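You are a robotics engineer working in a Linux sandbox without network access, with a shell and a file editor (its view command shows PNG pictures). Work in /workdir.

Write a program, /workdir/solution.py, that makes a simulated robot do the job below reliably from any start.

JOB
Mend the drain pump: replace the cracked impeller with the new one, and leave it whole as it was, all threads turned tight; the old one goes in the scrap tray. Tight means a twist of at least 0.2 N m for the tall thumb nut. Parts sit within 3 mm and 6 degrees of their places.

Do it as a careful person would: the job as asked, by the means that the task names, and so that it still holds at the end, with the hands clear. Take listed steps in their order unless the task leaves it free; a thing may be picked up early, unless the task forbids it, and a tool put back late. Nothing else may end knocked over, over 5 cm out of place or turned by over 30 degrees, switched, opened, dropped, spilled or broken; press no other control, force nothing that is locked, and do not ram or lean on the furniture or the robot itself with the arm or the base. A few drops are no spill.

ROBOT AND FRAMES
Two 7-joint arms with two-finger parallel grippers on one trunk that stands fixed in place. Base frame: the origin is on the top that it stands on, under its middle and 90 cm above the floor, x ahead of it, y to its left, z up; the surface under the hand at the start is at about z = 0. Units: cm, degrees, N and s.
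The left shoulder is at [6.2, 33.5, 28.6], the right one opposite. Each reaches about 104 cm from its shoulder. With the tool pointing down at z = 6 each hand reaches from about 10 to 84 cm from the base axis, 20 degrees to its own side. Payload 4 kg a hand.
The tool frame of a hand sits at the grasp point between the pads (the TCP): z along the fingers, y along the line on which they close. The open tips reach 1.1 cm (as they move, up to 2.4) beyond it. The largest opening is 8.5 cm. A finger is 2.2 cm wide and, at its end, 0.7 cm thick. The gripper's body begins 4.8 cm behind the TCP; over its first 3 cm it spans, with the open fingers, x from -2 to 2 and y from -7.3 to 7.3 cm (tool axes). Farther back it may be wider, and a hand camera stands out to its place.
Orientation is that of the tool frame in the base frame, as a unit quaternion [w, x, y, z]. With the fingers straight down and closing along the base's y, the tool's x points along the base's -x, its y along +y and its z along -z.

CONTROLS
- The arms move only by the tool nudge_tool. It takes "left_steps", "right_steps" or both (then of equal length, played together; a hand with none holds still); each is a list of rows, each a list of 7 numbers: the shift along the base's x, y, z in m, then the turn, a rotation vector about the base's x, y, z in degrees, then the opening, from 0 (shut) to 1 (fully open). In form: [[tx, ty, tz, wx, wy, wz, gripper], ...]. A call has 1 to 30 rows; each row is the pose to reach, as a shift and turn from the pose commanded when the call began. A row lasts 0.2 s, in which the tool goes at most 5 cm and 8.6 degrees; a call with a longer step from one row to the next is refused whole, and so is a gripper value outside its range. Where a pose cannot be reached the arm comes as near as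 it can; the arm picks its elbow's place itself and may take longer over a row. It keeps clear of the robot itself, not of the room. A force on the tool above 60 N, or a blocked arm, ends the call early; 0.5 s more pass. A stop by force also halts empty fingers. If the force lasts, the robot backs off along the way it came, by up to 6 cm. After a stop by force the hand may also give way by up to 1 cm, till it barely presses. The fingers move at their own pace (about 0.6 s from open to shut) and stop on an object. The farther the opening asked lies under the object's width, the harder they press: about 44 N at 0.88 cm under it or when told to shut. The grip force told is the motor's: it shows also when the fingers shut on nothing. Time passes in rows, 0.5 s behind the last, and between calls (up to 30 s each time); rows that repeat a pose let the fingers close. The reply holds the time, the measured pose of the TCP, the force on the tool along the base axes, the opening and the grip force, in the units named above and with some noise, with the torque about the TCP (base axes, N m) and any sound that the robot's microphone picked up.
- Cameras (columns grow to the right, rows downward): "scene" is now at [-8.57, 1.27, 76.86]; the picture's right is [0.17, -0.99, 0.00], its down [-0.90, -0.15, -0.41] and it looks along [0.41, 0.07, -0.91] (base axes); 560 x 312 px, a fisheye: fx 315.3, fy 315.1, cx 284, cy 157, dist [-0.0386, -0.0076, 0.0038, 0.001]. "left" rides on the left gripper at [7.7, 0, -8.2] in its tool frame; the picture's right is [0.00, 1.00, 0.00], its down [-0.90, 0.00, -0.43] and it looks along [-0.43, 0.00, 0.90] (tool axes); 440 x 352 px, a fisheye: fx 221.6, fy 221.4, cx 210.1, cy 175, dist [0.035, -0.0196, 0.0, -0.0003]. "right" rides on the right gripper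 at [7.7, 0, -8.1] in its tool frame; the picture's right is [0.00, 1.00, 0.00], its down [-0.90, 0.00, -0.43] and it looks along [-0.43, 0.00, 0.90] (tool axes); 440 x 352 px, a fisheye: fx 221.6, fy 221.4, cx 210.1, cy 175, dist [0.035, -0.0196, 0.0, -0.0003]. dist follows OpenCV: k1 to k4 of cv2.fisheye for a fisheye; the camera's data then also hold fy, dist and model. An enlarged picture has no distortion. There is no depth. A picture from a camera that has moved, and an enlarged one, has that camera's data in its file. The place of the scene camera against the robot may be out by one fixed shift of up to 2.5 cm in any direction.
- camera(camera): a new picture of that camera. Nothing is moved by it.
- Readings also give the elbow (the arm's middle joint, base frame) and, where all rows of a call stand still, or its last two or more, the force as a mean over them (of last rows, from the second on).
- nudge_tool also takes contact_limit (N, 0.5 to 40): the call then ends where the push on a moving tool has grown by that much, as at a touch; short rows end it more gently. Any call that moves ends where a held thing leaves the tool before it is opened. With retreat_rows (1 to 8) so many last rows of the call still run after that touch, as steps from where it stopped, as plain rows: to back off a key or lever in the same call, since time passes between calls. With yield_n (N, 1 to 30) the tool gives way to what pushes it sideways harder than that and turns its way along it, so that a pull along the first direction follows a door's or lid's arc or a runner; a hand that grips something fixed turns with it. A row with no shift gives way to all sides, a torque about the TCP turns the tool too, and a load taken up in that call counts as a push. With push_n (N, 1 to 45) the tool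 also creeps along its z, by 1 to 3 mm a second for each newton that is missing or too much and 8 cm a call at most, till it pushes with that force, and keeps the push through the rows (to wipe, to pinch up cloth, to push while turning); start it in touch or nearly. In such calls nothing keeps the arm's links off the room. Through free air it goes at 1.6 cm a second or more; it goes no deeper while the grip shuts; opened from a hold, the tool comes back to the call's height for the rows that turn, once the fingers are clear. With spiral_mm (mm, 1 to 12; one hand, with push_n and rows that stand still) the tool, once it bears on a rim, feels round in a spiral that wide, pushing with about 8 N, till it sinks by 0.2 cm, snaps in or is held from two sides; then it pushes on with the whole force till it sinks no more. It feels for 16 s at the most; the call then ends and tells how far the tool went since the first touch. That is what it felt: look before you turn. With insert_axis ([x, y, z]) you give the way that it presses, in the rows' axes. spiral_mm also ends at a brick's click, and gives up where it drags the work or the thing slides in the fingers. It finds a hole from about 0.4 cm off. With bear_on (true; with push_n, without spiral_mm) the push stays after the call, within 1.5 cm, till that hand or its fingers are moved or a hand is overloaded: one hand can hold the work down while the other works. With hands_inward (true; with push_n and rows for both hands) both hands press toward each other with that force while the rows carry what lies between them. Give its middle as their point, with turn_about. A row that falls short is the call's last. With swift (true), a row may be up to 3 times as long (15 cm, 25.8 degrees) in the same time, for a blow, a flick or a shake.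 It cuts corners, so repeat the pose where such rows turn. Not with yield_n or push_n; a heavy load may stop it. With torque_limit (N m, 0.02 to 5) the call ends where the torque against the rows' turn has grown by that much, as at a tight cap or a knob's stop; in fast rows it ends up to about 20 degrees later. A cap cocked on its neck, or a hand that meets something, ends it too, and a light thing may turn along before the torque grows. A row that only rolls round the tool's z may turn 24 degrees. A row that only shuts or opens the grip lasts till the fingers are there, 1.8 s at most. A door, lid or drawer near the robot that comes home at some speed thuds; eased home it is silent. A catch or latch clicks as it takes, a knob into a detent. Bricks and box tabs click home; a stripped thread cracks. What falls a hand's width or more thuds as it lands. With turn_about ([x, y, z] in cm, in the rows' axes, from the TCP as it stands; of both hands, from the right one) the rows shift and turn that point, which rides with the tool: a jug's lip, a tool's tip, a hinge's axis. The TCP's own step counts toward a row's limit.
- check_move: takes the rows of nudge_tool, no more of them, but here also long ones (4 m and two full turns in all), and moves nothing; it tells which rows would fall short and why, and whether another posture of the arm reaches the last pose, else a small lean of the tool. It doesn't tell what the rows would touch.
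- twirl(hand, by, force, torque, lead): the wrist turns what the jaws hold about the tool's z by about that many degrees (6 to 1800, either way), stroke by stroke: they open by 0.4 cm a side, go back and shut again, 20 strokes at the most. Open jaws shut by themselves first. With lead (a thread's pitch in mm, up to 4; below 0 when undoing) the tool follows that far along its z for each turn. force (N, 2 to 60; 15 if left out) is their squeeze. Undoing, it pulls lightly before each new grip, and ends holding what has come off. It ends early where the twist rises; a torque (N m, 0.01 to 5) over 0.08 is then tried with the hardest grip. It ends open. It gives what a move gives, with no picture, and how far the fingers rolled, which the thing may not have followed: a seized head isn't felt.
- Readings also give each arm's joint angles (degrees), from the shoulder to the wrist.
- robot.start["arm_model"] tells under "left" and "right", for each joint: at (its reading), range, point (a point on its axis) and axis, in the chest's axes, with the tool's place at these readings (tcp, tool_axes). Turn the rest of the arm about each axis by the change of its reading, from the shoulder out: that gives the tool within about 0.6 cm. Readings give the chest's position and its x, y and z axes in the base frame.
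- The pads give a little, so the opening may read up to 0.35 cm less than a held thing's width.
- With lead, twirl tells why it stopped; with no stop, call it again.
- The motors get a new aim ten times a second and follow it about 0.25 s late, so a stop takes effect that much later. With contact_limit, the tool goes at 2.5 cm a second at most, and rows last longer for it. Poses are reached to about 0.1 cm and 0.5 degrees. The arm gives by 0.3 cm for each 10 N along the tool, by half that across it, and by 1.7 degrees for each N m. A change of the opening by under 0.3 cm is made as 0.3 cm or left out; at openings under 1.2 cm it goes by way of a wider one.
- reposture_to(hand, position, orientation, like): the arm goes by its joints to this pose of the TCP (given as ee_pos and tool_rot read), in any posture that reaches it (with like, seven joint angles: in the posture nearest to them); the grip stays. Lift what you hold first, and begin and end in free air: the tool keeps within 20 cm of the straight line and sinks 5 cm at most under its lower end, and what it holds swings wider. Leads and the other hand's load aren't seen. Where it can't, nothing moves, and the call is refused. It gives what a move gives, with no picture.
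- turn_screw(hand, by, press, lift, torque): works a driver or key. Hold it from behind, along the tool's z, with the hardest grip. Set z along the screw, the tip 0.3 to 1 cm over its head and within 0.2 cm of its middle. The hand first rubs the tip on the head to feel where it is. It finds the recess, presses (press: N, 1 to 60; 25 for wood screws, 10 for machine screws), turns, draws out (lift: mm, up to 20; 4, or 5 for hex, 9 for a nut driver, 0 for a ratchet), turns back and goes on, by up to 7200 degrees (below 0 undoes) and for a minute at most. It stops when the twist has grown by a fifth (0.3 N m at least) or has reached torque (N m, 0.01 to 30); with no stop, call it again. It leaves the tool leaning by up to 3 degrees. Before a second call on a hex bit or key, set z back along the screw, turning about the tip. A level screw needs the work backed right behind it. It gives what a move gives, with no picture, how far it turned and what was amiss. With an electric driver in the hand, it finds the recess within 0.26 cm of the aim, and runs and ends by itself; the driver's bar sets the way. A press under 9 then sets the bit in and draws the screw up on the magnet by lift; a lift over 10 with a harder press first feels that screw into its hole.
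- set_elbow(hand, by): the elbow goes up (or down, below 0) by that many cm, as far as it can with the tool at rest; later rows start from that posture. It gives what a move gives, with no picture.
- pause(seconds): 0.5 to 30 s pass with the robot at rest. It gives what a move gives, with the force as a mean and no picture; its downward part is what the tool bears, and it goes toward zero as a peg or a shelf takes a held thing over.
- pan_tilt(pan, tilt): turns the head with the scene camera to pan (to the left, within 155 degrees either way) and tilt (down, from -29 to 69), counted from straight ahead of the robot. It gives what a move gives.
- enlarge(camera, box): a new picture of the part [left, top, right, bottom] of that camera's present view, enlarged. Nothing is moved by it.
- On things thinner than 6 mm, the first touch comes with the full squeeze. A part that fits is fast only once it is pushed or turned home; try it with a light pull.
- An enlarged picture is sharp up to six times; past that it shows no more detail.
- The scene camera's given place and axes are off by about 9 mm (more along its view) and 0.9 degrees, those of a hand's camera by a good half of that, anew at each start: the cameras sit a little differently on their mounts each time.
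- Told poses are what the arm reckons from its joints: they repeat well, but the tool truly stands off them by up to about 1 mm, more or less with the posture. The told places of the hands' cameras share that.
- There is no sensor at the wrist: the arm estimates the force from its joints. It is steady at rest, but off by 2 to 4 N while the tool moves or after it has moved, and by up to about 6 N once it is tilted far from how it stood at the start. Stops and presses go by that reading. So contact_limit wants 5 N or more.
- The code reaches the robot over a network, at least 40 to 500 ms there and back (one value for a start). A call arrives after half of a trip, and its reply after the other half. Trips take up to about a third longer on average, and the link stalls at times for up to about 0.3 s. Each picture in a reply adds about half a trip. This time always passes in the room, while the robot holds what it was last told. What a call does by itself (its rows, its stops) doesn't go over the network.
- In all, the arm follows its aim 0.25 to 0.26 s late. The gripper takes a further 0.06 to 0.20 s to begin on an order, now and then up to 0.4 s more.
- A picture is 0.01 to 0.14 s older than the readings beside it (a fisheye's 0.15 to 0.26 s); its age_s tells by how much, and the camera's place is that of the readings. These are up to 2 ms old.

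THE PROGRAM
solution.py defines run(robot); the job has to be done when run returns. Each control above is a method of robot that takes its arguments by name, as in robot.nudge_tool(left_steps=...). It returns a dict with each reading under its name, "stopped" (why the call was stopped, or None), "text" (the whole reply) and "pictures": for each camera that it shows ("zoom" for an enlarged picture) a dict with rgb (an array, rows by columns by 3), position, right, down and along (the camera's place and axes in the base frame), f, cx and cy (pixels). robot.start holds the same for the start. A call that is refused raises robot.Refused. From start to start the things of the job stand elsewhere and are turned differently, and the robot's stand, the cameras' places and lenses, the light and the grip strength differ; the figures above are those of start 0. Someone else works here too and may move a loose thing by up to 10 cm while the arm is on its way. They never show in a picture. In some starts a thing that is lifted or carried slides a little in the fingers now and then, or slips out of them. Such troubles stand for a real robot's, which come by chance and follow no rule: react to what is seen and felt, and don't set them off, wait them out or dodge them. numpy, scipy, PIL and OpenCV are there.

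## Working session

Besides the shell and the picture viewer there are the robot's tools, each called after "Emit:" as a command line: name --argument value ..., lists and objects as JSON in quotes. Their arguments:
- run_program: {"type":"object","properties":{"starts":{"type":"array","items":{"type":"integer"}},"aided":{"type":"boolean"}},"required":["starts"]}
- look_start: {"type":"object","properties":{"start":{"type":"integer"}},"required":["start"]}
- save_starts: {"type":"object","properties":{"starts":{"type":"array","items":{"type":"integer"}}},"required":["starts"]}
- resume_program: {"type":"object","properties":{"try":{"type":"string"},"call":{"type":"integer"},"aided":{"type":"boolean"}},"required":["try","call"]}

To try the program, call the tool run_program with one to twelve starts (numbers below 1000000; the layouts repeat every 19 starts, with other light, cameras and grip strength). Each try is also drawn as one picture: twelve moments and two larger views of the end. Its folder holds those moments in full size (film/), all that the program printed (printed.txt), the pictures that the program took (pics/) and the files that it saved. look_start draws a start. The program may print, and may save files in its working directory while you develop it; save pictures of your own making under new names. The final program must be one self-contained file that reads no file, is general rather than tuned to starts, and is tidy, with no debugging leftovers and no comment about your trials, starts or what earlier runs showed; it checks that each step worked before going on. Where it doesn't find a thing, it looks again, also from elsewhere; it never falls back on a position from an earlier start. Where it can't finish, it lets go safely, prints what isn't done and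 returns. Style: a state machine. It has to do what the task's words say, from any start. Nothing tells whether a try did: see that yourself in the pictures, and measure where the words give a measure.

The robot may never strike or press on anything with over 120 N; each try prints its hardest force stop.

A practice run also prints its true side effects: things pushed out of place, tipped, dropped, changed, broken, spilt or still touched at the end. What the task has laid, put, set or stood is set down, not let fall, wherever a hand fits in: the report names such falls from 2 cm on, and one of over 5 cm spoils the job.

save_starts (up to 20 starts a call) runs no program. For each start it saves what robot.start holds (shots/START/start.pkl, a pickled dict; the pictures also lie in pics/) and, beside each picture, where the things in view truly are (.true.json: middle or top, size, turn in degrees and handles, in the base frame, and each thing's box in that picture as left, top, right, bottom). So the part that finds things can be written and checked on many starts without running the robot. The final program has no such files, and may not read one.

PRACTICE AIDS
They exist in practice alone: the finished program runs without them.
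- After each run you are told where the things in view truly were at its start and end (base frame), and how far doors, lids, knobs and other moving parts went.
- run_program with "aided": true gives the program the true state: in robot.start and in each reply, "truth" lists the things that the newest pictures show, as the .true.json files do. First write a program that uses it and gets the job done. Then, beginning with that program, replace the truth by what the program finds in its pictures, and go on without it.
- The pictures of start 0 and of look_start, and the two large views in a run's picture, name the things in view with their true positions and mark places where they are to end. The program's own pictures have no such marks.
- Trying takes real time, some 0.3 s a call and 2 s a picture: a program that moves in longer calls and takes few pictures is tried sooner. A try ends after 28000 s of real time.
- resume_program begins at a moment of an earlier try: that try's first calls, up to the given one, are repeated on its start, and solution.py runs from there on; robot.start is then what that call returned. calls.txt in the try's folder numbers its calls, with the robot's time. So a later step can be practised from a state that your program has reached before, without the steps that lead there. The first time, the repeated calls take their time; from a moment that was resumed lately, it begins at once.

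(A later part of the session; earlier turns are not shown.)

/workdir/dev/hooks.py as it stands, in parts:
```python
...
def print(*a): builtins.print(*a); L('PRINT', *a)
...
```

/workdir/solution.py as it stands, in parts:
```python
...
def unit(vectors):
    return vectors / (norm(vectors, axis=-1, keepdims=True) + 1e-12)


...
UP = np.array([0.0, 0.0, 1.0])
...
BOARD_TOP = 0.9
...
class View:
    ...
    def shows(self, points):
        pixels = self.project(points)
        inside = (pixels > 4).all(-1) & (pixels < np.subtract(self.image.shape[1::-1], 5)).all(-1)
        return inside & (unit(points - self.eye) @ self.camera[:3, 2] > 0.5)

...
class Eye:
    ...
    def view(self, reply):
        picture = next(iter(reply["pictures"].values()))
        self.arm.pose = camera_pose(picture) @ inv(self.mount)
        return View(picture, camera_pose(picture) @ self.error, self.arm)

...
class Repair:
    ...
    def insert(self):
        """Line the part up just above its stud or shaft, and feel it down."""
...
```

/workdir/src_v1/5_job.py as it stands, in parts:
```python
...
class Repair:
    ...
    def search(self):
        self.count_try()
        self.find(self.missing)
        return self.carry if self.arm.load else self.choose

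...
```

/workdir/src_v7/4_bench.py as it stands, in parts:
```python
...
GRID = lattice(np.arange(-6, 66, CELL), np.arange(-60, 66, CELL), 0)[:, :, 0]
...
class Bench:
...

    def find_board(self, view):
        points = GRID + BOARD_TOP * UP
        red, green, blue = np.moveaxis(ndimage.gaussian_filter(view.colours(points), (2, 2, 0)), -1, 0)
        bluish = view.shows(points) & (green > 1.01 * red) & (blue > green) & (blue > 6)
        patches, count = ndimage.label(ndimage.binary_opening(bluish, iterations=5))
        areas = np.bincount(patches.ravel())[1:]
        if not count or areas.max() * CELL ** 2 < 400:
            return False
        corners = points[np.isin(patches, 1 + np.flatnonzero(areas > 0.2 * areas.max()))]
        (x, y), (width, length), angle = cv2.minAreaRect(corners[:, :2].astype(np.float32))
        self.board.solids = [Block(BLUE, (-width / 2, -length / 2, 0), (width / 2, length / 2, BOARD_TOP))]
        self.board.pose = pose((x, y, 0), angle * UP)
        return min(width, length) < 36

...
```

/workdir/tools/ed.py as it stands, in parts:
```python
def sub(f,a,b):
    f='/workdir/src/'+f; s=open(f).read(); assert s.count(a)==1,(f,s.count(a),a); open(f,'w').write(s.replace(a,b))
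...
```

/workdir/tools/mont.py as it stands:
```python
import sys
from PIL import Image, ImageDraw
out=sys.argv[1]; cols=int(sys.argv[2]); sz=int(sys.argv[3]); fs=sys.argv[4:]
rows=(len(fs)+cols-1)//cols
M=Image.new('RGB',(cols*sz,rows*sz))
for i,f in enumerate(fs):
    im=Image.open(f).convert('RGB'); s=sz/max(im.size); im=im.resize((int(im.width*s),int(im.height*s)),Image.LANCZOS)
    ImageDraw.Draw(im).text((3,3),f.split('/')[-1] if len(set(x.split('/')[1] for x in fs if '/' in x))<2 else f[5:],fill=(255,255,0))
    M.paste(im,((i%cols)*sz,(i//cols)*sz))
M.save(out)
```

```bash
cd /workdir && cat src/5_job.py
```

```text
# --------------------------------------------------------------------------------------------- job

PARK, CLEAR, SCRAP, SEAT = "set aside", "moved out of the way", "put in the scrap tray", "fitted"
LOOKOUTS = [tool_pose((x, y, 30), -10) for x, y in
            ((32, 2), (31, 18), (32, -16), (41, 6), (24, 10), (41, -14), (25, 23), (30, -30), (22, -6))]
IDLE_PLACE = np.array([32.0, 54.0, 33.0])   # with the left hand here, its upper arm can stand upright
TWIRLS = 5                              # enough for a whole thread
ASIDE = (0, 0, 0.12, -0.12)             # where the tries of an insertion aim, along the line of sight
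TIGHT = 0.3                             # N m
TRIES = 16                              # goes at one task


class Repair:
    """The state machine. Each state is a method that returns the next one, or None at the end."""

    def __init__(self, robot):
        self.robot = robot
        self.arm = Arm(robot, "right")
        self.eye = Eye(robot, self.arm)
        self.bench = bench = Bench(self.arm)
        self.tasks = [(part, PARK) for part in (*bench.nuts, bench.housing, bench.cap)] + [(bench.old, SCRAP)]
        self.tasks += [(part, SEAT) for part in (bench.new, bench.cap, bench.housing, *reversed(bench.nuts))]
        self.tries = Counter()          # goes at each task
        self.finished = set()           # tasks that were seen through
        self.goal = None                # where the part goes now: PARK may come before the task's own goal
        self.hold = None                # the planned tool pose in the part's frame
        self.place = None               # the planned pose of the part at its goal
        self.misses = 0                 # failed insertions in the present hold
        self.reviewed = False           # everything has been looked at since the last descent

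    def run(self):
        state = self.survey
        while state:
            try:
                state = state()
            except Slipped:
                state = self.recover
            except (Stuck, self.robot.Refused) as trouble:
                print(f"Stopping: {trouble}")
                state = None if state == self.give_up else self.give_up
        for part, goal in self.tasks:
            print(f"Not done: the {part.name} is not {goal}.")

    @property
    def part(self):
        return self.tasks[0][0]

    def count_try(self):
        self.tries[self.tasks[0]] += 1
        if self.tries[self.tasks[0]] > TRIES:
            raise Stuck(f"too many tries with the {self.part.name}")

    def need(self, part, goal):
        """Make sure that the things for a task have been found."""
        for thing in (part, self.bench.tray) if goal == SCRAP else (part,):
            if thing.pose is None:
                raise Stuck(f"can't find the {thing.name}")

    # ---- moving

    def over(self, tool):
        """The tool pose, lifted so that the hand and its load pass over everything on the board."""
        points, load = hull(0.0), self.arm.load
        lowest = apply(tool, points)[:, 2].min()
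        if load:
            rim = lattice([-load.radius, load.radius], [-load.radius, load.radius], [0, load.height])
            lowest = min(lowest, apply(tool @ load.offset, rim)[..., 2].min())
        return raised(tool, max(0, self.bench.top() + 1.2 - lowest))

    def travel(self, tool, opening=None):
        """Rise, then go to above a tool pose. A pose that is out of reach is noted as a snag."""
        start, end = self.over(self.arm.pose), self.over(tool)
        pace = 2.0 if self.arm.load else 4.0
        if start[2, 3] > self.arm.level + 0.3:
            self.arm.move(start, pace=pace)
        if (self.arm.move(end, opening=opening, pace=pace)
                or self.arm.move(raised(self.arm.pose, 5), raised(end, 5), end, pace=pace)):
            return True
        self.bench.snags.append(tool)
        return False

    def descend(self, tool):
        """Line up over a tool pose, then go down to it unless something is in the way."""
        self.reviewed = False
        if norm((tool - self.arm.pose)[:2, 3]) > 0.15 or norm(turn_of(tool @ inv(self.arm.pose))) > 1:
            self.arm.move(raised(tool, self.arm.level - tool[2, 3]), pace=2.0)
        return self.arm.feel(tool)

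    def go_to_lookout(self, lookout):
        if norm((lookout - self.arm.pose)[:3, 3]) > 1:
            self.travel(lookout, None if self.arm.load else FULL_OPENING)

    def let_go(self):
        self.arm.load = None
        self.part.ride(None)
        self.arm.jaws(self.part.grip.gape)

    def turn_nut(self, angle, until, **limits):
        """Twirl the nut on its stud, setting the hand back to its height now and then, until it stops so."""
        nut, arm = self.part, self.arm
        level = (self.bench.motor.pose @ nut.seat @ grasp(nut))[2, 3] + THREAD_LENGTH / 2
        for _ in range(TWIRLS):
            if abs(level - arm.level) > 0.15:
                arm.shift((level - arm.level) * UP, 1)
            if until in arm.twirl(angle, **limits):
                return True
        return False

    # ---- looking

    def see(self, thing, reach=1.0, around=None):
        """Look where a thing should be, and correct its pose. False if it isn't there."""
        before, grain = thing.pose, grain_of(thing)
        view = self.eye.zoom(*(around or (thing.middle, thing.size + reach)))
        scene = self.bench.scene()
        if reach > 2 * grain:
            thing.pose = sweep(view, thing, scene, level_shifts(reach, grain), grain)[1]
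        if settle([view], thing, scene, STANDING, 2 * grain, SURE).share > SURE:
            return True
        thing.pose = before
        return False

    def see_pump(self, part, reach=1.0):
        """Look at the pump round the seat of a part."""
        place = apply(self.bench.motor.pose @ part.seat, UP)
        return self.see(self.bench.motor, reach, (place, 5.5 if part in self.bench.nuts else 8.0))

    def see_part(self, part, reach=1.0):
        """Look at a part, or at the pump if the part is on it."""
        return self.see_pump(part, reach) if part.carrier is self.bench.motor else self.see(part, reach)

    def see_seated(self, part):
        """Look for a part on its stud or shaft, home or not, and note how high it sits."""
        part.mount(self.bench.motor)
        view = self.eye.zoom(part.middle + part.entry / 2 * UP, part.size + 1.5)
        scene, grain = self.bench.scene(), grain_of(part)
        part.pose = sweep(view, part, scene, np.outer(np.arange(0, part.entry, grain), UP), grain)[1]
        if fit([view], part, scene, THREADED, pose(part.middle), 2 * grain)[0] > SURE:
            return True
        part.ride(None)
        return False

    def see_load(self):
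        """Measure how the part sits between the fingers. False if it can't be made out."""
        part = self.arm.load
        before, grain = part.offset, grain_of(part)
        view = self.eye.zoom(part.middle, part.size + 1.3)
        scene = self.bench.scene()

        def between_pads():
            return pose(apply(part.pose, part.grip.level * UP), turn_of(self.arm.pose))

        share = fit([view], part, scene, GRIPPED, between_pads(), grain)[0]
        options = [(share + (0.05 if abs((part.offset - before)[0, 3]) < 0.15 else -0.1), part.offset)]
        for start, reach in ((part.offset, 0.0), (part.offset, 2.0), (before, 2.0)):
            part.offset = start
            shifts = lattice(span(reach / 4, grain), 0, span(reach, grain)).reshape(-1, 3) @ self.arm.pose[:3, :3].T
            part.pose = sweep(view, part, scene, shifts, grain)[1]
            options.append((fit([view], part, scene, SLIDING, between_pads(), 3 * grain)[0], part.offset))
        share, found = max(options, key=lambda option: option[0])
        part.offset = found if share > SURE else before
        return share > SURE

    def hold_known(self):
        """Whether the part is seen between the fingers, or has been taken anew often enough to go by feel."""
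        return self.see_load() or self.tries[self.tasks[0]] > 3

    def undisturbed(self):
        """Whether all things round the hand still stand where they were last seen."""
        if self.reviewed:
            return True
        view, scene = self.eye.whole(), self.bench.scene()
        for thing in self.bench.loose(known=True):
            before = thing.pose
            share, count = fit([view], thing, scene, STANDING, pose(thing.middle), 0.4)
            thing.pose = before
            if count > 40 and share < 0.3:
                return False
        return True

    def look_aside(self, thing, view):
        """A close view of a thing from another side than the given view, or None if the arm can't get there."""
        place, terrain, points = thing.middle, Terrain(self.bench, None), hull(FULL_OPENING)

        def parallax(tool):
            return angle_between((tool @ self.eye.mount)[:3, 3] - place, view.eye - place)

        tools = [self.over(rolled(tool_pose(place + 12 * UP, 0), roll) @ pose((0, side, 0)))
                 for roll in (0, 60, 120) for side in (10, -10)]
        tools = [tool for tool in tools if parallax(tool) > 15 and terrain.strain(tool, points) < 4]
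        if any(self.travel(tool) for tool in sorted(tools, key=parallax, reverse=True)[:2]):
            return self.eye.zoom(place, thing.size + 3.5)
        return None

    def recognise(self, thing, spot, facing, slack):
        """Zoom in on a spot and match the thing there.

        A part, which may lie any way, has to match from two sides: from close by where the arm gets there.
        """
        views, grain = [self.eye.zoom(spot, thing.size + 2.5)], grain_of(thing)
        scene = self.bench.scene() + [thing] + [part for part in self.bench.things if part.carrier is thing]

        def matches(view, spot):
            return [settle([view], thing, scene, slack, 2.5 * grain)
                    for thing.pose in guesses(view, thing, scene, spot, facing)]

        latest = matches(views[0], spot)
        best = Match(0.0, 0, latest[0].pose) if isinstance(thing, Part) else best_match(thing, latest)
        while isinstance(thing, Part) and len(views) < 3 and best_match(thing, latest).share > SURE:
            thing.pose = best_match(thing, latest).pose
            old, new = views[-1], self.look_aside(thing, views[-1])
            if new is None:
                break
            views.append(new)
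            earlier, latest = latest, matches(new, thing.middle)
            found = [match_both(pair, thing, scene, match.pose)
                     for pair, some in (([old, new], earlier), ([new, old], latest))
                     for match in some if match.share > SURE - 0.1]
            best = max(best_match(thing, found), best, key=lambda match: min(match.share, CERTAIN))
        thing.pose = best.pose
        share = best.share * (best.share > SURE and shows_colours(views, thing, scene))
        thing.pose = None
        alike = [best.pose @ spin(turn) for turn in range(0, 360, thing.repeats or 360)]
        return share, min(alike, key=lambda place: norm(turn_of(spin(-facing) @ place)))

    def find(self, thing, last=None, slack=STANDING):
        """Search for a thing, from one lookout after another, beginning near its last pose."""
        motor = self.bench.motor
        near = None if last is None else last[:3, 3]
        reference = motor.pose if last is None else last
        facing = 0 if reference is None else np.degrees(np.arctan2(reference[1, 0], reference[0, 0]))
        start = self.arm.pose[:3, 3] if near is None else near
        if isinstance(thing, Part) and near is not None and norm((last - motor.pose @ thing.seat)[:2, 3]) < 2:
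            self.go_to_lookout(self.over(rolled(tool_pose((motor.pose @ thing.seat)[:3, 3], 0), 100)))
            if self.see_pump(thing, 2.0) and self.see_seated(thing):
                return True
        thing.carrier, thing.offset = None, None
        best = SURE, None
        for lookout in sorted(LOOKOUTS, key=lambda tool: norm((tool[:3, 3] - start)[:2])):
            self.go_to_lookout(lookout)
            for spot in self.bench.likely_spots(self.eye.whole(), thing, near):
                self.go_to_lookout(lookout)
                best = max(best, self.recognise(thing, spot, facing, slack), key=lambda option: option[0])
                if best[0] > CERTAIN:
                    thing.pose = best[1]
                    return True
        thing.pose = best[1]
        return best[1] is not None

    def find_pump(self, last=None, slack=STANDING):
        if not self.find(self.bench.motor, last, slack):
            raise Stuck("can't find the pump")

    # ---- planning

    def places(self, part, goal, terrain):
        """Groups of poses that the part may take at its goal, the best group first.

        A tipped part is stood upright, or else let go leaning, or else laid where the hand can right it.
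        """
        turns = [spin(angle) for angle in range(0, 360, 20)]
        if goal == SEAT:
            seat = self.bench.motor.pose @ part.seat
            return [[seat] if part.repeats else [seat @ turn for turn in turns]]
        if goal == SCRAP:
            floor = raised(self.bench.tray.pose, TRAY_FLOOR)
            return [[floor @ turn @ rest for turn in turns] for rest in (part.rests[0], part.rests[-1])]
        spots, points = self.bench.free_spots(part, terrain), hull(part.grip.gape)
        if not part.tipped:
            return [[pose(spot) @ turn for turn in turns] for spot in spots]
        stands = [pose(spot) @ turn for spot in spots for turn in turns[::2]]
        handy = [stand for stand in stands if terrain.strain(raised(stand, 4) @ pitch(40) @ DOWN, points) < 6.5]
        leanings = [leaning for leaning in part.leanings if tilt_of(leaning) < part.steady]
        return ([stands] + [[raised(stand @ leaning, 0.6) for stand in stands] for leaning in leanings]
                + [[raised(stand @ rest, 0.6) for stand in handy] for rest in part.rests[1:]])

    def plan_hold(self, part, goal, terrain):
        """The easiest hold that takes the part from where it is to the goal, or None."""
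        if part.carrier and part in self.bench.nuts:
            return inv(part.pose) @ rolled(part.pose @ grasp(part), 60)
        points, threading = hull(part.grip.gape), part in self.bench.nuts and goal == SEAT
        tilts = [0] if threading else [90, -90] if part.grip.endwise else span(30 if goal == SEAT else 180, 10)
        holds = []
        for turn, tilt, depth in itertools.product(range(0, 360, 60 if part.repeats == 60 else 20),
                                                   tilts, (1.0, 0.6, 0.3)):
            hold = grasp(part, turn, tilt, depth)
            holds.append((terrain.strain(part.pose @ hold, points) + 4 * (1 - depth), hold))
        holds.sort(key=lambda option: option[0])
        for places in self.places(part, goal, terrain):
            least, best = np.inf, None
            for strain, hold in holds:
                if strain < least and not threading:
                    strain += terrain.easiest([place @ hold for place in places], points)[0]
                if strain < least:
                    least, best = strain, hold
            if best is not None:
                return best
        return None

    def plan_place(self, goal):
        """The easiest pose at the goal for the part as it is held, or None."""
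        part = self.arm.load
        terrain, hold = Terrain(self.bench, part), inv(part.offset)
        if part in self.bench.nuts and goal == SEAT:
            tool = self.bench.motor.pose @ part.seat @ hold
            turn = spin(60 - attitude(tool)[0])
            return self.bench.motor.pose @ part.seat @ turn if norm(attitude(tool)[2]) < 8 else None
        points = hull(part.grip.gape)
        for spare in (0.0,) if goal == SEAT else (0.0, 1.0, 5.0):
            for places in self.places(part, goal, terrain):
                strain, tool = terrain.easiest([raised(place @ hold, spare) for place in places], points)
                if strain < np.inf:
                    return raised(tool, -spare) @ part.offset
        return None

    # ---- states

    def survey(self):
        """Draw the idle arm back out of the way, and find the board and the pump."""
        idle = Arm(self.robot, "left")
        aside = tool_pose(IDLE_PLACE, 90 * (idle.reading("joint angles")[6] > 0))    # keeps the wrist off its stop
        for _ in range(3):
            if norm((aside - idle.pose)[:3, 3]) > 2:
                idle.shift((aside - idle.pose)[:3, 3], 20, turn_of(aside @ inv(idle.pose)), contact_limit=10)
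        self.robot.set_elbow(hand="left", by=15)
        for lookout in LOOKOUTS:
            self.travel(lookout, FULL_OPENING)
            if self.bench.find_board(self.eye.whole()):
                self.find_pump(slack=ROUGH)
                return self.calibrate
        raise Stuck("can't find the board")

    def calibrate(self):
        """Look at the pump from four sides, to learn how the camera sits on the hand."""
        motor, views, places = self.bench.motor, [], []
        above, grain = tool_pose(apply(motor.pose, 20 * UP), 0), grain_of(motor)
        for roll in (135, 45, -45, -135):
            self.travel(rolled(above, roll))
            view = self.eye.zoom(apply(motor.pose, 7 * UP), 10)
            scene = self.bench.scene()
            motor.pose = sweep(view, motor, scene, level_shifts(3, grain), grain)[1]
            if fit([view], motor, scene, ROUGH, pose(motor.middle), 0.8)[0] < SURE:
                self.count_try()
                self.find_pump(motor.pose, ROUGH)
                return self.calibrate
            views.append(view)
            places.append(motor.pose[:3, 3])
        middle = np.r_[np.mean(places, axis=0)[:2], BOARD_TOP]
        motor.pose = pose(middle, turn_of(motor.pose))
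        shift = np.mean([(middle - place) @ view.camera[:3, :3] for view, place in zip(views, places)], axis=0)
        self.eye.error = self.eye.error @ pose(shift)
        if self.eye.calibrate(views, motor, self.bench.scene()) < SURE:
            self.count_try()
            self.eye.error = np.eye(4)
            return self.calibrate
        return self.review

    def review(self):
        """Look at all that stands on the board, and search for what isn't where it was."""
        bench = self.bench

        def in_place(thing):
            self.go_to_lookout(min(LOOKOUTS[:3], key=lambda tool: norm(tool[:3, 3] - thing.middle)))
            return self.see(thing)

        for thing in sorted(bench.loose(known=True), key=lambda thing: -thing.middle[1]):
            if thing is not bench.motor and not in_place(thing):
                thing.lose()
        for thing in sorted(bench.loose(known=False), key=lambda thing: -thing.size):
            self.find(thing, thing.last)
        if not in_place(bench.motor):
            self.find_pump(bench.motor.pose)
        self.reviewed = True
        return self.carry if self.arm.load else self.choose

    def choose(self):
        """Strike off the tasks that are done, and go on with the first one that isn't."""
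        while self.tasks:
            part, goal = self.tasks[0]
            self.need(part, goal)
            if goal in (SEAT, CLEAR):
                done = (part, goal) in self.finished
            elif goal == SCRAP:
                done = self.bench.in_tray(part)
            else:
                done = part.middle[2] < 6 and norm((part.middle - self.bench.motor.middle)[:2]) > 10
            if not done:
                return self.approach
            self.tasks.pop(0)
        return self.inspect

    def approach(self):
        """Plan a hold on the part, go above it and see whether it is there."""
        self.count_try()
        part, goal = self.tasks[0]
        terrain, part.tipped = Terrain(self.bench, part), tilt_of(part.pose) > 20
        ways = [(PARK, grip) for grip in part.grips]
        if goal == SCRAP or (goal == SEAT and not part.carrier):
            ways.insert(0, (goal, part.grips[0]))
        for self.goal, part.grip in ways:
            self.hold = self.plan_hold(part, self.goal, terrain)
            if self.hold is not None:
                break
        else:
            return self.make_room
        before = part.middle
        if not self.travel(part.pose @ self.hold, part.grip.gape):
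            return self.approach
        if not (self.see_part(part, 2.0) and self.undisturbed()):
            return self.review
        return self.grip if norm(part.middle - before) < 1.5 else self.approach

    def make_room(self):
        """No hold on the part is free: first move the part next to it."""
        other = self.bench.neighbour(self.part)
        if other is None or (other, CLEAR) in self.tasks:
            raise Stuck(f"no way to get at the {self.part.name}")
        self.bench.snags.append(other.pose)
        self.finished.discard((other, CLEAR))
        self.tasks.insert(0, (other, CLEAR))
        return self.approach

    def grip(self):
        """Go down round the part, make sure that it is still there, and shut the jaws on it."""
        part, arm, before = self.part, self.arm, self.part.middle
        if not (self.descend(part.pose @ self.hold) and self.see_part(part, 0.0)):
            self.bench.snags.append(part.pose @ self.hold)
            return self.review
        if norm(part.middle - before) > 0.5:
            return self.approach
        arm.move(part.pose @ self.hold)
        if part.carrier and part in self.bench.nuts:
            return self.unscrew
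        arm.jaws(part.grip.width - SQUEEZE)
        if abs(arm.width - part.grip.width) < 0.3:
            return self.lift
        self.bench.snags.append(arm.pose)
        return self.recover

    def unscrew(self):
        """Undo the nut until it comes off its thread."""
        nut, arm = self.part, self.arm
        off = self.turn_nut(-1200, "come off")
        if off:
            arm.shift(0.6 * UP)
        arm.unwind()
        if not off:
            return self.recover
        nut.ride(None)
        nut.pose = arm.pose @ inv(grasp(nut))
        return self.lift

    def lift(self):
        """Draw the part, which the jaws have centred, straight up: off its stud or shaft if it is on one."""
        part, arm = self.part, self.arm
        start = arm.pose
        part.ride(arm)
        part.offset = pose((0, -apply(part.offset, part.grip.level * UP)[1], 0)) @ part.offset
        arm.load, self.misses = part, 0
        if arm.feel(raised(start, part.entry + 0.5), force=20 if part is self.bench.cap else 9):
            return self.carry
        arm.feel(start)
        return self.recover

    def carry(self):
        """Take the part to above its goal, and see that the goal and the hold are as thought."""
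        part = self.part
        self.need(part, self.goal)
        place = self.plan_place(self.goal)
        if place is None and self.goal == PARK:
            raise Stuck(f"no room for the {part.name}")
        if place is None or not self.travel(place @ inv(part.offset)):
            self.count_try()
            self.goal = PARK
            return self.carry
        if not self.hold_known() and self.goal == SEAT:
            self.goal = PARK
            return self.carry
        goal_there = (self.see_pump(part, 2.0) if self.goal == SEAT else
                      self.see(self.bench.tray, 2.0) if self.goal == SCRAP else True)
        if not (goal_there and self.undisturbed()):
            self.count_try()
            return self.review
        self.place = self.plan_place(self.goal)
        if self.place is None or norm((self.place - place)[:3, 3]) > 2.5:
            self.count_try()
            return self.carry
        return self.insert if self.goal == SEAT else self.set_down

    def set_down(self):
        """Lower the part until it touches, let go, and see that it stays."""
        part, arm = self.part, self.arm
        tool = self.place @ inv(part.offset)
        if self.descend(raised(tool, 0.7)) and arm.feel(raised(tool, -0.5), pace=0.15):
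            arm.feel(raised(tool, -6), pace=0.3)
        if arm.level > tool[2, 3] + 1.5:
            self.see_load()
            if part.pose[2, 3] > self.place[2, 3] + 1.5:
                self.count_try()
                self.bench.snags.append(tool)
                return self.review
        self.finished.add((part, CLEAR))
        if part.tipped:
            return self.recover
        self.let_go()
        part.pose = self.place
        arm.move(self.over(arm.pose))
        return self.choose if self.see(part) else self.review

    def insert(self):
        """Line the part up just above its stud or shaft, and feel it down."""
        part, arm, motor = self.part, self.arm, self.bench.motor
        seat = inv(motor.pose) @ self.place

        def tool(height):
            return raised(motor.pose @ seat @ inv(part.offset), height) @ pose((ASIDE[self.misses], 0, 0))

        self.descend(tool(part.entry + 0.5))
        for _ in range(3):
            if not (self.hold_known() and self.see_pump(part, 0.0)):
                self.count_try()
                return self.carry
            off = norm((tool(part.entry + 0.5) - arm.pose)[:3, 3])
            arm.move(tool(part.entry + 0.5), pace=0.5)
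            if off < 0.25:
                break
        arm.feel(tool(-0.3), pace=0.15)
        short = arm.level - tool(0)[2, 3]
        if part in self.bench.nuts and 0.2 < short < 1.0:
            return self.screw
        if part is self.bench.cap and abs(short) < 0.4:
            return self.press
        if abs(short) < 0.25:
            return self.confirm
        self.count_try()
        arm.feel(tool(part.entry + 0.5), force=20)
        self.misses += 1
        if self.misses < len(ASIDE):
            return self.insert
        self.goal = PARK
        return self.carry

    def press(self):
        """Push the cap until it snaps home."""
        arm, pushed, level = self.arm, 0.0, self.arm.level
        while "snap" not in arm.reply["text"] and pushed < 1.5:
            arm.shift(-0.2 * UP, 1)
            pushed += 0.2
        snapped = "snap" in arm.reply["text"]
        arm.shift((pushed - (level - arm.level)) * UP)
        if snapped:
            return self.confirm
        self.count_try()
        return self.lift

    def screw(self):
        """Leave the nut on its stud, and set the hand upright round it."""
        nut = self.part
        self.let_go()
        nut.mount(self.bench.motor)
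        self.arm.move(rolled(raised(nut.pose, THREAD_LENGTH / 2) @ grasp(nut), 60))
        return self.tighten

    def tighten(self):
        """Run the nut down. If it stops, and stops again when it is tried anew, give it a last nip."""
        arm = self.arm
        stopped = self.turn_nut(1200, "twist", torque=TIGHT)
        if stopped and "twist" not in arm.twirl(60, torque=TIGHT):
            self.count_try()
            return self.tighten
        if stopped:
            arm.twirl(12, force=60, torque=1.5 * TIGHT)
        arm.unwind()
        return self.confirm if stopped else self.recover

    def confirm(self):
        """Let go of a part that has gone home, and see that it sits in its place."""
        part, motor = self.part, self.bench.motor
        self.let_go()
        part.mount(motor)
        self.arm.move(raised(self.arm.pose, 4.5))
        self.see_pump(part, 0.0)
        if self.see_seated(part) and norm((part.offset - part.seat)[:3, 3]) < 0.25:
            part.mount(motor)
            self.finished.add((part, SEAT))
            return self.choose
        return self.recover

    def recover(self):
        """The part has slipped out, or isn't as thought: take the hand away and search for it."""
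        self.let_go()
        self.part.lose()
        return self.review

    def inspect(self):
        """Make sure that the cracked impeller still lies in the tray."""
        self.tasks.append((self.bench.old, SCRAP))
        self.review()
        self.need(*self.tasks[0])
        if not self.bench.in_tray(self.bench.old):
            return self.choose
        self.tasks.clear()
        return None

    def give_up(self):
        """Set down whatever is in the hand, and take the hand away."""
        arm = self.arm
        try:
            if arm.load:
                place = None if self.bench.motor.pose is None else self.plan_place(PARK)
                if place is not None:
                    self.travel(place @ inv(arm.load.offset))
                arm.feel(raised(arm.pose, -arm.level), pace=0.3)
                self.let_go()
        except Slipped:
            arm.load = None
        arm.jaws(max(arm.opening, arm.width + 1))
        self.travel(raised(arm.pose, max(0, 25 - arm.level)))


def run(robot):
    Repair(robot).run()
```

```bash
cd /workdir && cat tools/ed.py && python3 - <<'E'
import sys; sys.path.insert(0,'tools')
from ed import sub
sub('src/4_bench.py','''    def find_board(self, view):
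        points = GRID + BOARD_TOP * UP
        red, green, blue = np.moveaxis(ndimage.gaussian_filter(view.colours(points), (2, 2, 0)), -1, 0)
        bluish = view.shows(points) & (green > 1.01 * red) & (blue > green) & (blue > 6)
        patches, count = ndimage.label(ndimage.binary_opening(bluish, iterations=5))
''','''    def find_board(self, view):
        """Outline the board: the large patch that has the bluest of the picture's common hues."""
        points = GRID + BOARD_TOP * UP
        colours = ndimage.gaussian_filter(view.colours(points), (2, 2, 0))
        lit, hues = view.shows(points) & (colours[..., 2] > 6), unit(colours)
        if not lit.any():
            return False
        blueness = hues[..., 2] - hues[..., 0]
        hue = np.median(hues[lit & (blueness >= np.percentile(blueness[lit], 80))], axis=0)
        bluish = lit & (norm(hues - hue, axis=-1) < 0.05)
        patches, count = ndimage.label(ndimage.binary_opening(bluish, iterations=5))
''')
E
cat tools/mk.sh; tools/mk.sh final; md5sum solution.py; awk 'length>120' solution.py | wc -l; grep -n "def unit" -A4 solution.py; python3 -m pyflakes solution.py 2>&1 | head
```

```text
def sub(f,a,b):
    f='/workdir/src/'+f; s=open(f).read(); assert s.count(a)==1,(f,s.count(a),a); open(f,'w').write(s.replace(a,b))
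def between(f,a,z,b):
    f='/workdir/src/'+f; s=open(f).read(); i=s.index(a); j=s.index(z,i); open(f,'w').write(s[:i]+b+s[j:])
#!/bin/bash
# mk.sh [extra dev files]: builds solution.py; "final" builds it without hooks
cd /workdir
cat src/[1-9]_*.py > dev/final.py
if [ "$1" == final ]; then cp dev/final.py solution.py; else cat dev/final.py dev/hooks.py "$@" > solution.py; fi
python3 -m py_compile solution.py && wc -l dev/final.py
1506 dev/final.py
decaba8a0cb4b832ee6978e64e39ac18  solution.py
0
49:def unit(vectors):
50-    return vectors / (norm(vectors, axis=-1, keepdims=True) + 1e-12)
51-
52-
53-def angle_between(a, b):
python3.13: No module named pyflakesTraceback (most recent call last):
  File "<stdin>", line 3, in <module>
  File "/workdir/tools/ed.py", line 2, in sub
    f='/workdir/src/'+f; s=open(f).read(); assert s.count(a)==1,(f,s.count(a),a); open(f,'w').write(s.replace(a,b))
                           ~~~~^^^
FileNotFoundError: [Errno 2] No such file or directory: '/workdir/src/src/4_bench.py'
```

```bash
cd /workdir && ls runs | tail -30; for d in runs/028_start604 runs/028_start705 runs/027_start604 runs/027_start705; do [ -d $d ] && (echo $d; ls $d; ls $d/pics | grep png | wc -l); done
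```

```text
022_start49
023_start100
023_start101
023_start102
023_start103
024_start105
024_start107
024_start109
024_start112
025_start113
025_start115
025_start117
025_start120
026_start117
027_start200
027_start201
027_start202
027_start203
027_start204
027_start206
027_start209
027_start213
028_start1008
028_start301
028_start402
028_start503
028_start604
028_start705
028_start806
028_start907
runs/028_start604
calls.txt
film
film.png
pics
printed.txt
solution.py
124
runs/028_start705
calls.txt
film
film.png
pics
printed.txt
solution.py
118
```

```bash
cd /workdir && python3 - <<'E'
import sys; sys.path.insert(0,'tools')
from ed import sub
sub('4_bench.py','''    def find_board(self, view):
        points = GRID + BOARD_TOP * UP
        red, green, blue = np.moveaxis(ndimage.gaussian_filter(view.colours(points), (2, 2, 0)), -1, 0)
        bluish = view.shows(points) & (green > 1.01 * red) & (blue > green) & (blue > 6)
        patches, count = ndimage.label(ndimage.binary_opening(bluish, iterations=5))
''','''    def find_board(self, view):
        """Outline the board: the large patch that has the bluest of the picture's common hues."""
        points = GRID + BOARD_TOP * UP
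        colours = ndimage.gaussian_filter(view.colours(points), (2, 2, 0))
        lit, hues = view.shows(points) & (colours[..., 2] > 6), unit(colours)
        if not lit.any():
            return False
        blueness = hues[..., 2] - hues[..., 0]
        hue = np.median(hues[lit & (blueness >= np.percentile(blueness[lit], 80))], axis=0)
        bluish = lit & (norm(hues - hue, axis=-1) < 0.05)
        patches, count = ndimage.label(ndimage.binary_opening(bluish, iterations=5))
''')
E
tools/mk.sh final; md5sum solution.py; awk 'length>120' solution.py | wc -l
cut -c1-110 runs/028_start604/calls.txt | awk '{print}' | head -5; python3 - <<'E'
import difflib,re
def seq(d):
    out=[]
    for l in open(f'/workdir/runs/{d}/calls.txt'):
        m=re.search(r'(nudge_tool|enlarge|camera|twirl|set_elbow|check_move|pause|reposture_to)',l)
        if m: out.append((m.group(1),l.strip()[:150]))
    return out
ref=seq('028_start503')
for d in('028_start604','028_start705'):
    s=seq(d); print(d,len(s),len(ref))
    for op,a,b,c,e in difflib.SequenceMatcher(None,[x[0] for x in ref],[x[0] for x in s],autojunk=False).get_opcodes():
        if op!='equal': print(op,a,b,c,e,[x[0][:3] for x in s[c:e]])
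E
```

```text
1512 dev/final.py
35f89e33888f9bb98bfef82052e73746  solution.py
0
1 7.6 s nudge_tool
2 8.4 s set_elbow
3 9.8 s nudge_tool
4 9.8 s camera
5 9.9 s camera
028_start604 411 369
insert 28 28 28 58 ['nud', 'nud', 'enl', 'nud', 'nud', 'twi', 'nud', 'twi', 'nud', 'twi', 'nud', 'nud', 'nud', 'nud', 'nud', 'enl', 'cam', 'nud', 'nud', 'nud', 'nud', 'nud', 'nud', 'nud', 'nud', 'nud', 'enl', 'nud', 'enl', 'cam']
insert 89 89 119 120 ['nud']
delete 90 97 121 121 []
delete 118 138 142 142 []
insert 176 176 180 183 ['nud', 'nud', 'nud']
delete 200 203 207 207 []
insert 219 219 223 224 ['nud']
delete 221 223 226 226 []
insert 245 245 248 249 ['nud']
insert 271 271 275 349 ['nud', 'nud', 'enl', 'enl', 'nud', 'nud', 'nud', 'nud', 'nud', 'nud', 'nud', 'enl', 'enl', 'nud', 'nud', 'nud', 'nud', 'nud', 'nud', 'nud', 'enl', 'enl', 'nud', 'nud', 'nud', 'nud', 'nud', 'nud', 'nud', 'twi', 'twi', 'nud', 'twi', 'twi', 'twi', 'nud', 'nud', 'nud', 'enl', 'enl', 'nud', 'enl', 'cam', 'nud', 'nud', 'nud', 'enl', 'nud', 'nud', 'nud', 'nud', 'nud', 'enl', 'enl', 'cam', 'nud', 'nud', 'enl', 'enl', 'nud', 'nud', 'nud', 'nud', 'nud', 'nud', 'nud', 'enl', 'enl', 'nud', 'nud', 'nud', 'nud', 'nud', 'nud']
delete 308 343 386 386 []
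delete 354 355 397 397 []
028_start705 384 369
delete 29 59 29 29 []
insert 88 88 58 88 ['nud', 'nud', 'enl', 'nud', 'nud', 'twi', 'nud', 'twi', 'nud', 'twi', 'nud', 'nud', 'nud', 'nud', 'nud', 'enl', 'cam', 'nud', 'nud', 'nud', 'nud', 'nud', 'nud', 'nud', 'nud', 'enl', 'nud', 'enl', 'cam', 'nud']
insert 139 139 139 140 ['nud']
insert 154 154 155 157 ['nud', 'nud']
insert 155 155 158 159 ['nud']
insert 158 158 162 163 ['nud']
insert 193 193 198 199 ['nud']
delete 195 198 201 201 []
insert 208 208 211 212 ['nud']
insert 221 221 225 227 ['nud', 'nud']
insert 320 320 326 327 ['nud']
delete 333 334 340 340 []
insert 343 343 349 359 ['nud', 'nud', 'enl', 'enl', 'nud', 'nud', 'nud', 'nud', 'nud', 'nud']
delete 354 355 370 370 []
```

```bash
cd /workdir && ls runs/028_start604/pics/*.png | tail -42 | xargs -n1 basename | tr '\n' ' '; python3 tools/mont.py /tmp/m604.png 7 230 $(ls runs/028_start604/pics/*.png | tail -42); sed -n 265,411p runs/028_start604/calls.txt | awk '{printf "%s:%s:%s ", $1,$2,substr($4,1,3)}'
```

```text
285_zoom.png 287_zoom.png 288_right.png 291_zoom.png 297_zoom.png 298_zoom.png 299_right.png 302_zoom.png 303_zoom.png 311_zoom.png 312_zoom.png 321_zoom.png 322_zoom.png 342_zoom.png 343_zoom.png 345_zoom.png 346_right.png 350_zoom.png 356_zoom.png 357_zoom.png 358_right.png 361_zoom.png 362_zoom.png 370_zoom.png 371_zoom.png 379_zoom.png 380_zoom.png 399_zoom.png 400_zoom.png 402_zoom.png 403_right.png 408_zoom.png 414_zoom.png 415_zoom.png 416_right.png 419_zoom.png 420_zoom.png 439_zoom.png 440_zoom.png 442_zoom.png 443_zoom.png 444_zoom.png 265:1000.6:nud 266:1001.8:nud 267:1001.8:enl 268:1002.8:nud 269:1003.8:nud 270:1005.3:nud 271:1007.3:nud 272:1009.5:nud 273:1009.5:enl 274:1009.8:enl 275:1010.0:cam 276:1011.3:nud 277:1014.2:nud 278:1014.3:enl 279:1014.5:enl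 280:1015.6:nud 281:1017.5:nud 282:1018.3:nud 283:1019.7:nud 284:1020.5:nud 285:1021.6:nud 286:1022.6:nud 287:1022.6:enl 288:1022.9:enl 289:1023.9:nud 290:1025.8:nud 291:1026.6:nud 292:1027.9:nud 293:1028.6:nud 294:1029.8:nud 295:1030.7:nud 296:1030.8:enl 297:1031.0:enl 298:1032.1:nud 299:1035.3:nud 300:1036.1:nud 301:1037.2:nud 302:1038.0:nud 303:1038.9:nud 304:1039.8:nud 305:1102.4:twi 306:1172.6:twi 307:1173.5:nud 308:1211.3:twi 309:1222.4:twi 310:1234.9:twi 311:1238.0:nud 312:1238.8:nud 313:1239.9:nud 314:1240.0:enl 315:1240.2:enl 316:1244.0:nud 317:1244.0:enl 318:1244.1:cam 319:1245.6:nud 320:1250.3:nud 321:1251.5:nud 322:1251.5:enl 323:1252.6:nud 324:1253.5:nud 325:1255.2:nud 326:1257.5:nud 327:1259.8:nud 328:1259.9:enl 329:1260.2:enl 330:1260.5:cam 331:1261.9:nud 332:1264.8:nud 333:1264.9:enl 334:1265.3:enl 335:1266.4:nud 336:1268.5:nud 337:1269.2:nud 338:1270.6:nud 339:1271.4:nud 340:1272.5:nud 341:1273.5:nud 342:1273.5:enl 343:1273.9:enl 344:1275.0:nud 345:1276.9:nud 346:1277.6:nud 347:1279.1:nud 348:1279.8:nud 349:1281.0:nud 350:1281.9:nud 351:1282.0:enl 352:1282.3:enl 353:1283.4:nud 354:1286.7:nud 355:1287.4:nud 356:1288.8:nud 357:1289.6:nud 358:1290.7:nud 359:1291.7:nud 360:1355.8:twi 361:1356.8:nud 362:1429.5:twi 363:1467.6:twi 364:1479.0:twi 365:1491.5:twi 366:1494.7:nud 367:1495.5:nud 368:1496.6:nud 369:1496.6:enl 370:1496.9:enl 371:1499.9:nud 372:1499.9:enl 373:1500.1:cam 374:1501.3:nud 375:1506.1:nud 376:1507.2:nud 377:1507.3:enl 378:1508.3:nud 379:1509.5:nud 380:1511.0:nud 381:1513.2:nud 382:1515.5:nud 383:1515.6:enl 384:1515.9:enl 385:1516.2:cam 386:1517.6:nud 387:1520.5:nud 388:1520.6:enl 389:1520.9:enl 390:1522.1:nud 391:1525.5:nud 392:1526.2:nud 393:1527.6:nud 394:1528.3:nud 395:1529.5:nud 396:1530.5:nud 397:1593.4:twi 398:1663.6:twi 399:1664.5:nud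 400:1702.7:twi 401:1714.0:twi 402:1726.9:twi 403:1730.0:nud 404:1730.8:nud 405:1731.9:nud 406:1731.9:enl 407:1732.2:enl 408:1736.0:nud 409:1736.0:enl 410:1736.2:enl 411:1736.4:enl 
```

View /tmp/m604.png

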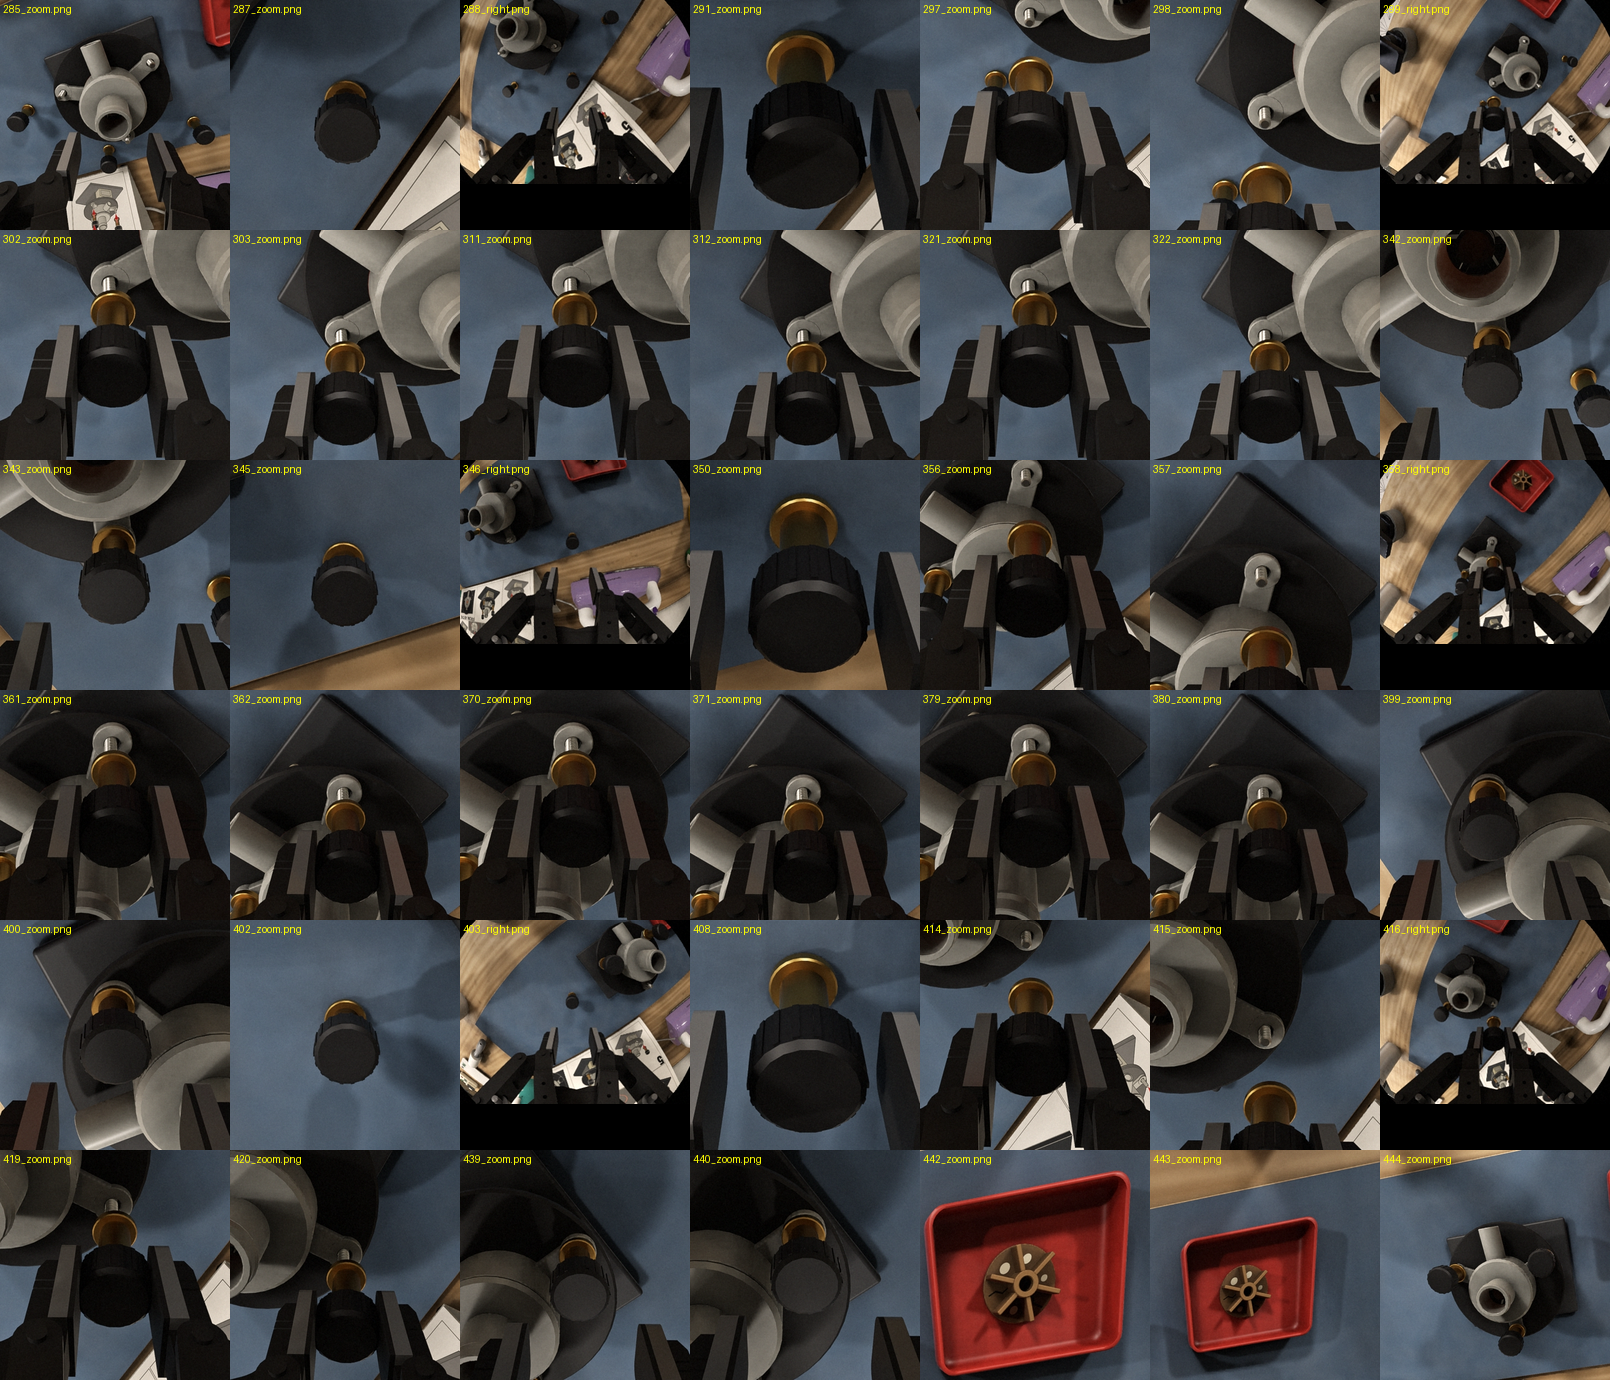

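```bash
cd /workdir && sed -n 335,365p runs/028_start705/calls.txt | awk '{printf "%s:%s:%s ", $1,$2,substr($4,1,3)}'; echo; cat dev/hooks.py | head -90; ls -d runs/02[0-2]* runs/019*; python3 tools/mont.py /tmp/m705.png 7 230 $(ls runs/028_start705/pics/*.png | tail -21)
```

```text
335:1502.3:enl 336:1505.5:nud 337:1505.7:enl 338:1506.0:cam 339:1511.3:nud 340:1512.5:nud 341:1512.7:enl 342:1513.9:nud 343:1515.2:nud 344:1516.9:nud 345:1519.2:nud 346:1521.7:nud 347:1521.9:enl 348:1522.4:enl 349:1523.0:cam 350:1524.6:nud 351:1527.7:nud 352:1527.8:enl 353:1528.4:enl 354:1529.7:nud 355:1531.7:nud 356:1532.6:nud 357:1534.2:nud 358:1535.0:nud 359:1536.1:nud 360:1537.2:nud 361:1537.4:enl 362:1537.9:enl 363:1539.3:nud 364:1542.6:nud 365:1543.4:nud 


# ======================================================================= development hooks
import builtins, pickle, time, os, traceback
np.set_printoptions(precision=2, suppress=True, linewidth=200)
_log = open('log.txt', 'a')
def L(*a): builtins.print(*a, file=_log, flush=True)
DEV = dict(n=0, truth=[], rep=None, calls=0, depth=0)
def _tname(t):
    n = t.name
    return {'pump': 'pump motor', 'housing': 'pump housing'}.get(n, 'tall thumb nut' if 'nut' in n else n)
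def _cmp(t):
    if t.offset is None: return 'none'
    c = t.middle; s = f'at {c}'
    tilt = angle_between(UP, t.pose[:3, 2])
    s += ' yaw %.1f tilt %.1f' % (np.degrees(np.arctan2(t.pose[1, 0], t.pose[0, 0])), tilt)
    ts = [x for x in DEV['truth'] if x['name'] == _tname(t) and 'centre' in x]
    if ts:
        x = min(ts, key=lambda x: norm(np.array(x['centre']) - c))
        s += f" | err {c - np.array(x['centre'])} true yaw {x['yaw'] + 90:.0f} tilt {x['tilt']}"
    return s
class Spy:
    def __init__(s, robot): s._r = robot; s.start = robot.start; s.Refused = robot.Refused
    def __getattr__(s, name):
        f = getattr(s._r, name)
        def call(**kw):
            DEV['calls'] += 1
            try: r = f(**kw)
            except s.Refused as e:
                L('   REFUSED', name, e, kw); raise
            if r.get('pictures') and 'truth' in r: DEV['truth'] = r['truth']
            r.pop('truth', None)
            if 'right_ee_pos' in r:
                side = 'left' if 'left_steps' in kw or kw.get('hand') == 'left' else 'right'; k = side + '_'
                rows = kw.get(k + 'steps'); ex = {a: b for a, b in kw.items() if 'steps' not in a}
                what = f"{len(rows)}r {np.array(rows[-1][:3]) * 100} {np.array(rows[-1][3:6]).round(1)} g{rows[-1][6] * 8.5:.1f}" if rows else name
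                known = ('clock', 'left_', 'right_', 'chest', 'head ', 'right joints', 'left joints', 'stops so far')
                extra = [l[:260] for l in r['text'].split('\n') if l.strip() and not l.startswith(known)]
                L(f"   .{DEV['calls']} t{r['clock']:.0f} {what} {ex or ''} -> p{r[k + 'ee_pos']} F{r[k + 'wrist_force']} Tz{r[k + 'ft_torque'][2]} w{r[k + 'gripper_width']} J7 {r[k + 'joint angles'][6]:.0f} J3 {r[k + 'joint angles'][2]:.0f}", *extra)
            return r
        return call
def _overlay(view, thing, scene, tag):
    im = view.picture['rgb'][:, :, ::-1].copy()
    if thing is not None and thing.offset is not None:
        for u, v in view.project(outline(view, thing, scene).points): cv2.circle(im, (int(u * 16), int(v * 16)), 10, (0, 255, 0), -1, cv2.LINE_AA, 4)
    cv2.imwrite(f"o{DEV['n']:03d}_{tag}.jpg", im, [cv2.IMWRITE_JPEG_QUALITY, 90])
_view = Eye.view
def _view2(self, reply):
    v = _view(self, reply); DEV['n'] += 1; DEV['view'] = v; b = DEV['rep'].bench
    st = {t.name: (None if t.carrier is None else t.carrier.name, t.offset) for t in b.things}
    pickle.dump(dict(picture=v.picture, camera=v.camera, tool=self.arm.pose, width=self.arm.width, truth=DEV['truth'], state=st,
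                     board=b.board.solids[0].corners if b.board.solids else None), open(f"p{DEV['n']:03d}.pkl", 'wb'))
    if v.picture.get('model') == 'fisheye': _overlay(v, None, None, 'whole')
    return v
Eye.view = _view2
_fit = fit
def fit(view, thing, scene, slack, frame, reach):
    r = _fit(view, thing, scene, slack, frame, reach); DEV['fits'] = DEV.get('fits', []) + [f'{r[0]:.2f}/{r[1]}']; DEV['last'] = thing
    return r
def _wrap_look(name):
    f = getattr(Repair, name)
    def g(self, *a, **k):
        DEV['fits'] = []; t0 = time.process_time()
        r = r0 = f(self, *a, **k); thing = a[0] if a else self.arm.load
        extra = ''
        if name == 'recognise': thing.pose = r[1]; r = round(r[0], 2)
        if name == 'see_load':
            H = thing.offset; extra = f' inhand {H[:3, 3]} turn {turn_of(H @ self.hold)} planned {inv(self.hold)[:3, 3]}'
        L(f"  #{DEV['n']} {name} {thing.name} {r} {' '.join(DEV['fits'])} {_cmp(thing)}{extra} cpu {time.process_time() - t0:.1f}")
        _overlay(DEV['view'], thing, self.bench.scene(), name + '_' + thing.name.replace(' ', ''))
        if name == 'recognise': thing.pose = None
        return r0
    setattr(Repair, name, g)
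for _n in ('see', 'see_load', 'see_seated', 'recognise'): _wrap_look(_n)
_und = Repair.undisturbed
def _und2(self):
    DEV['fits'] = []; r = _und(self); L(f"  #{DEV['n']} undisturbed {r} {' '.join(DEV['fits'])}"); return r
Repair.undisturbed = _und2
def _wrap_state(name):
    f = getattr(Repair, name)
    def g(self):
        DEV['fits'] = []
        L(f"== {name} [{self.tasks[0][0].name + ' ' + self.tasks[0][1] if self.tasks else ''}] goal {self.goal} tries {self.tries[self.tasks[0]] if self.tasks else 0} t {self.arm.reply['clock']:.0f} call {DEV['calls']}")
        for pre in PRE.get(name, ()): pre(self)
        try: r = f(self)
        except Exception as e:
            L('  !!', repr(e))
            if not isinstance(e, (Slipped, Stuck)): L(traceback.format_exc())
            raise
        if name == 'calibrate': L('  error', self.eye.error[:3, 3], turn_of(self.eye.error), DEV['fits'], _cmp(self.bench.motor))
runs/019_start12
runs/019_start35
runs/019_start38
runs/019_start42
runs/020_start37
runs/020_start38
runs/020_start42
runs/020_start48
runs/021_start0
runs/021_start6
runs/022_start32
runs/022_start34
runs/022_start35
runs/022_start49
```

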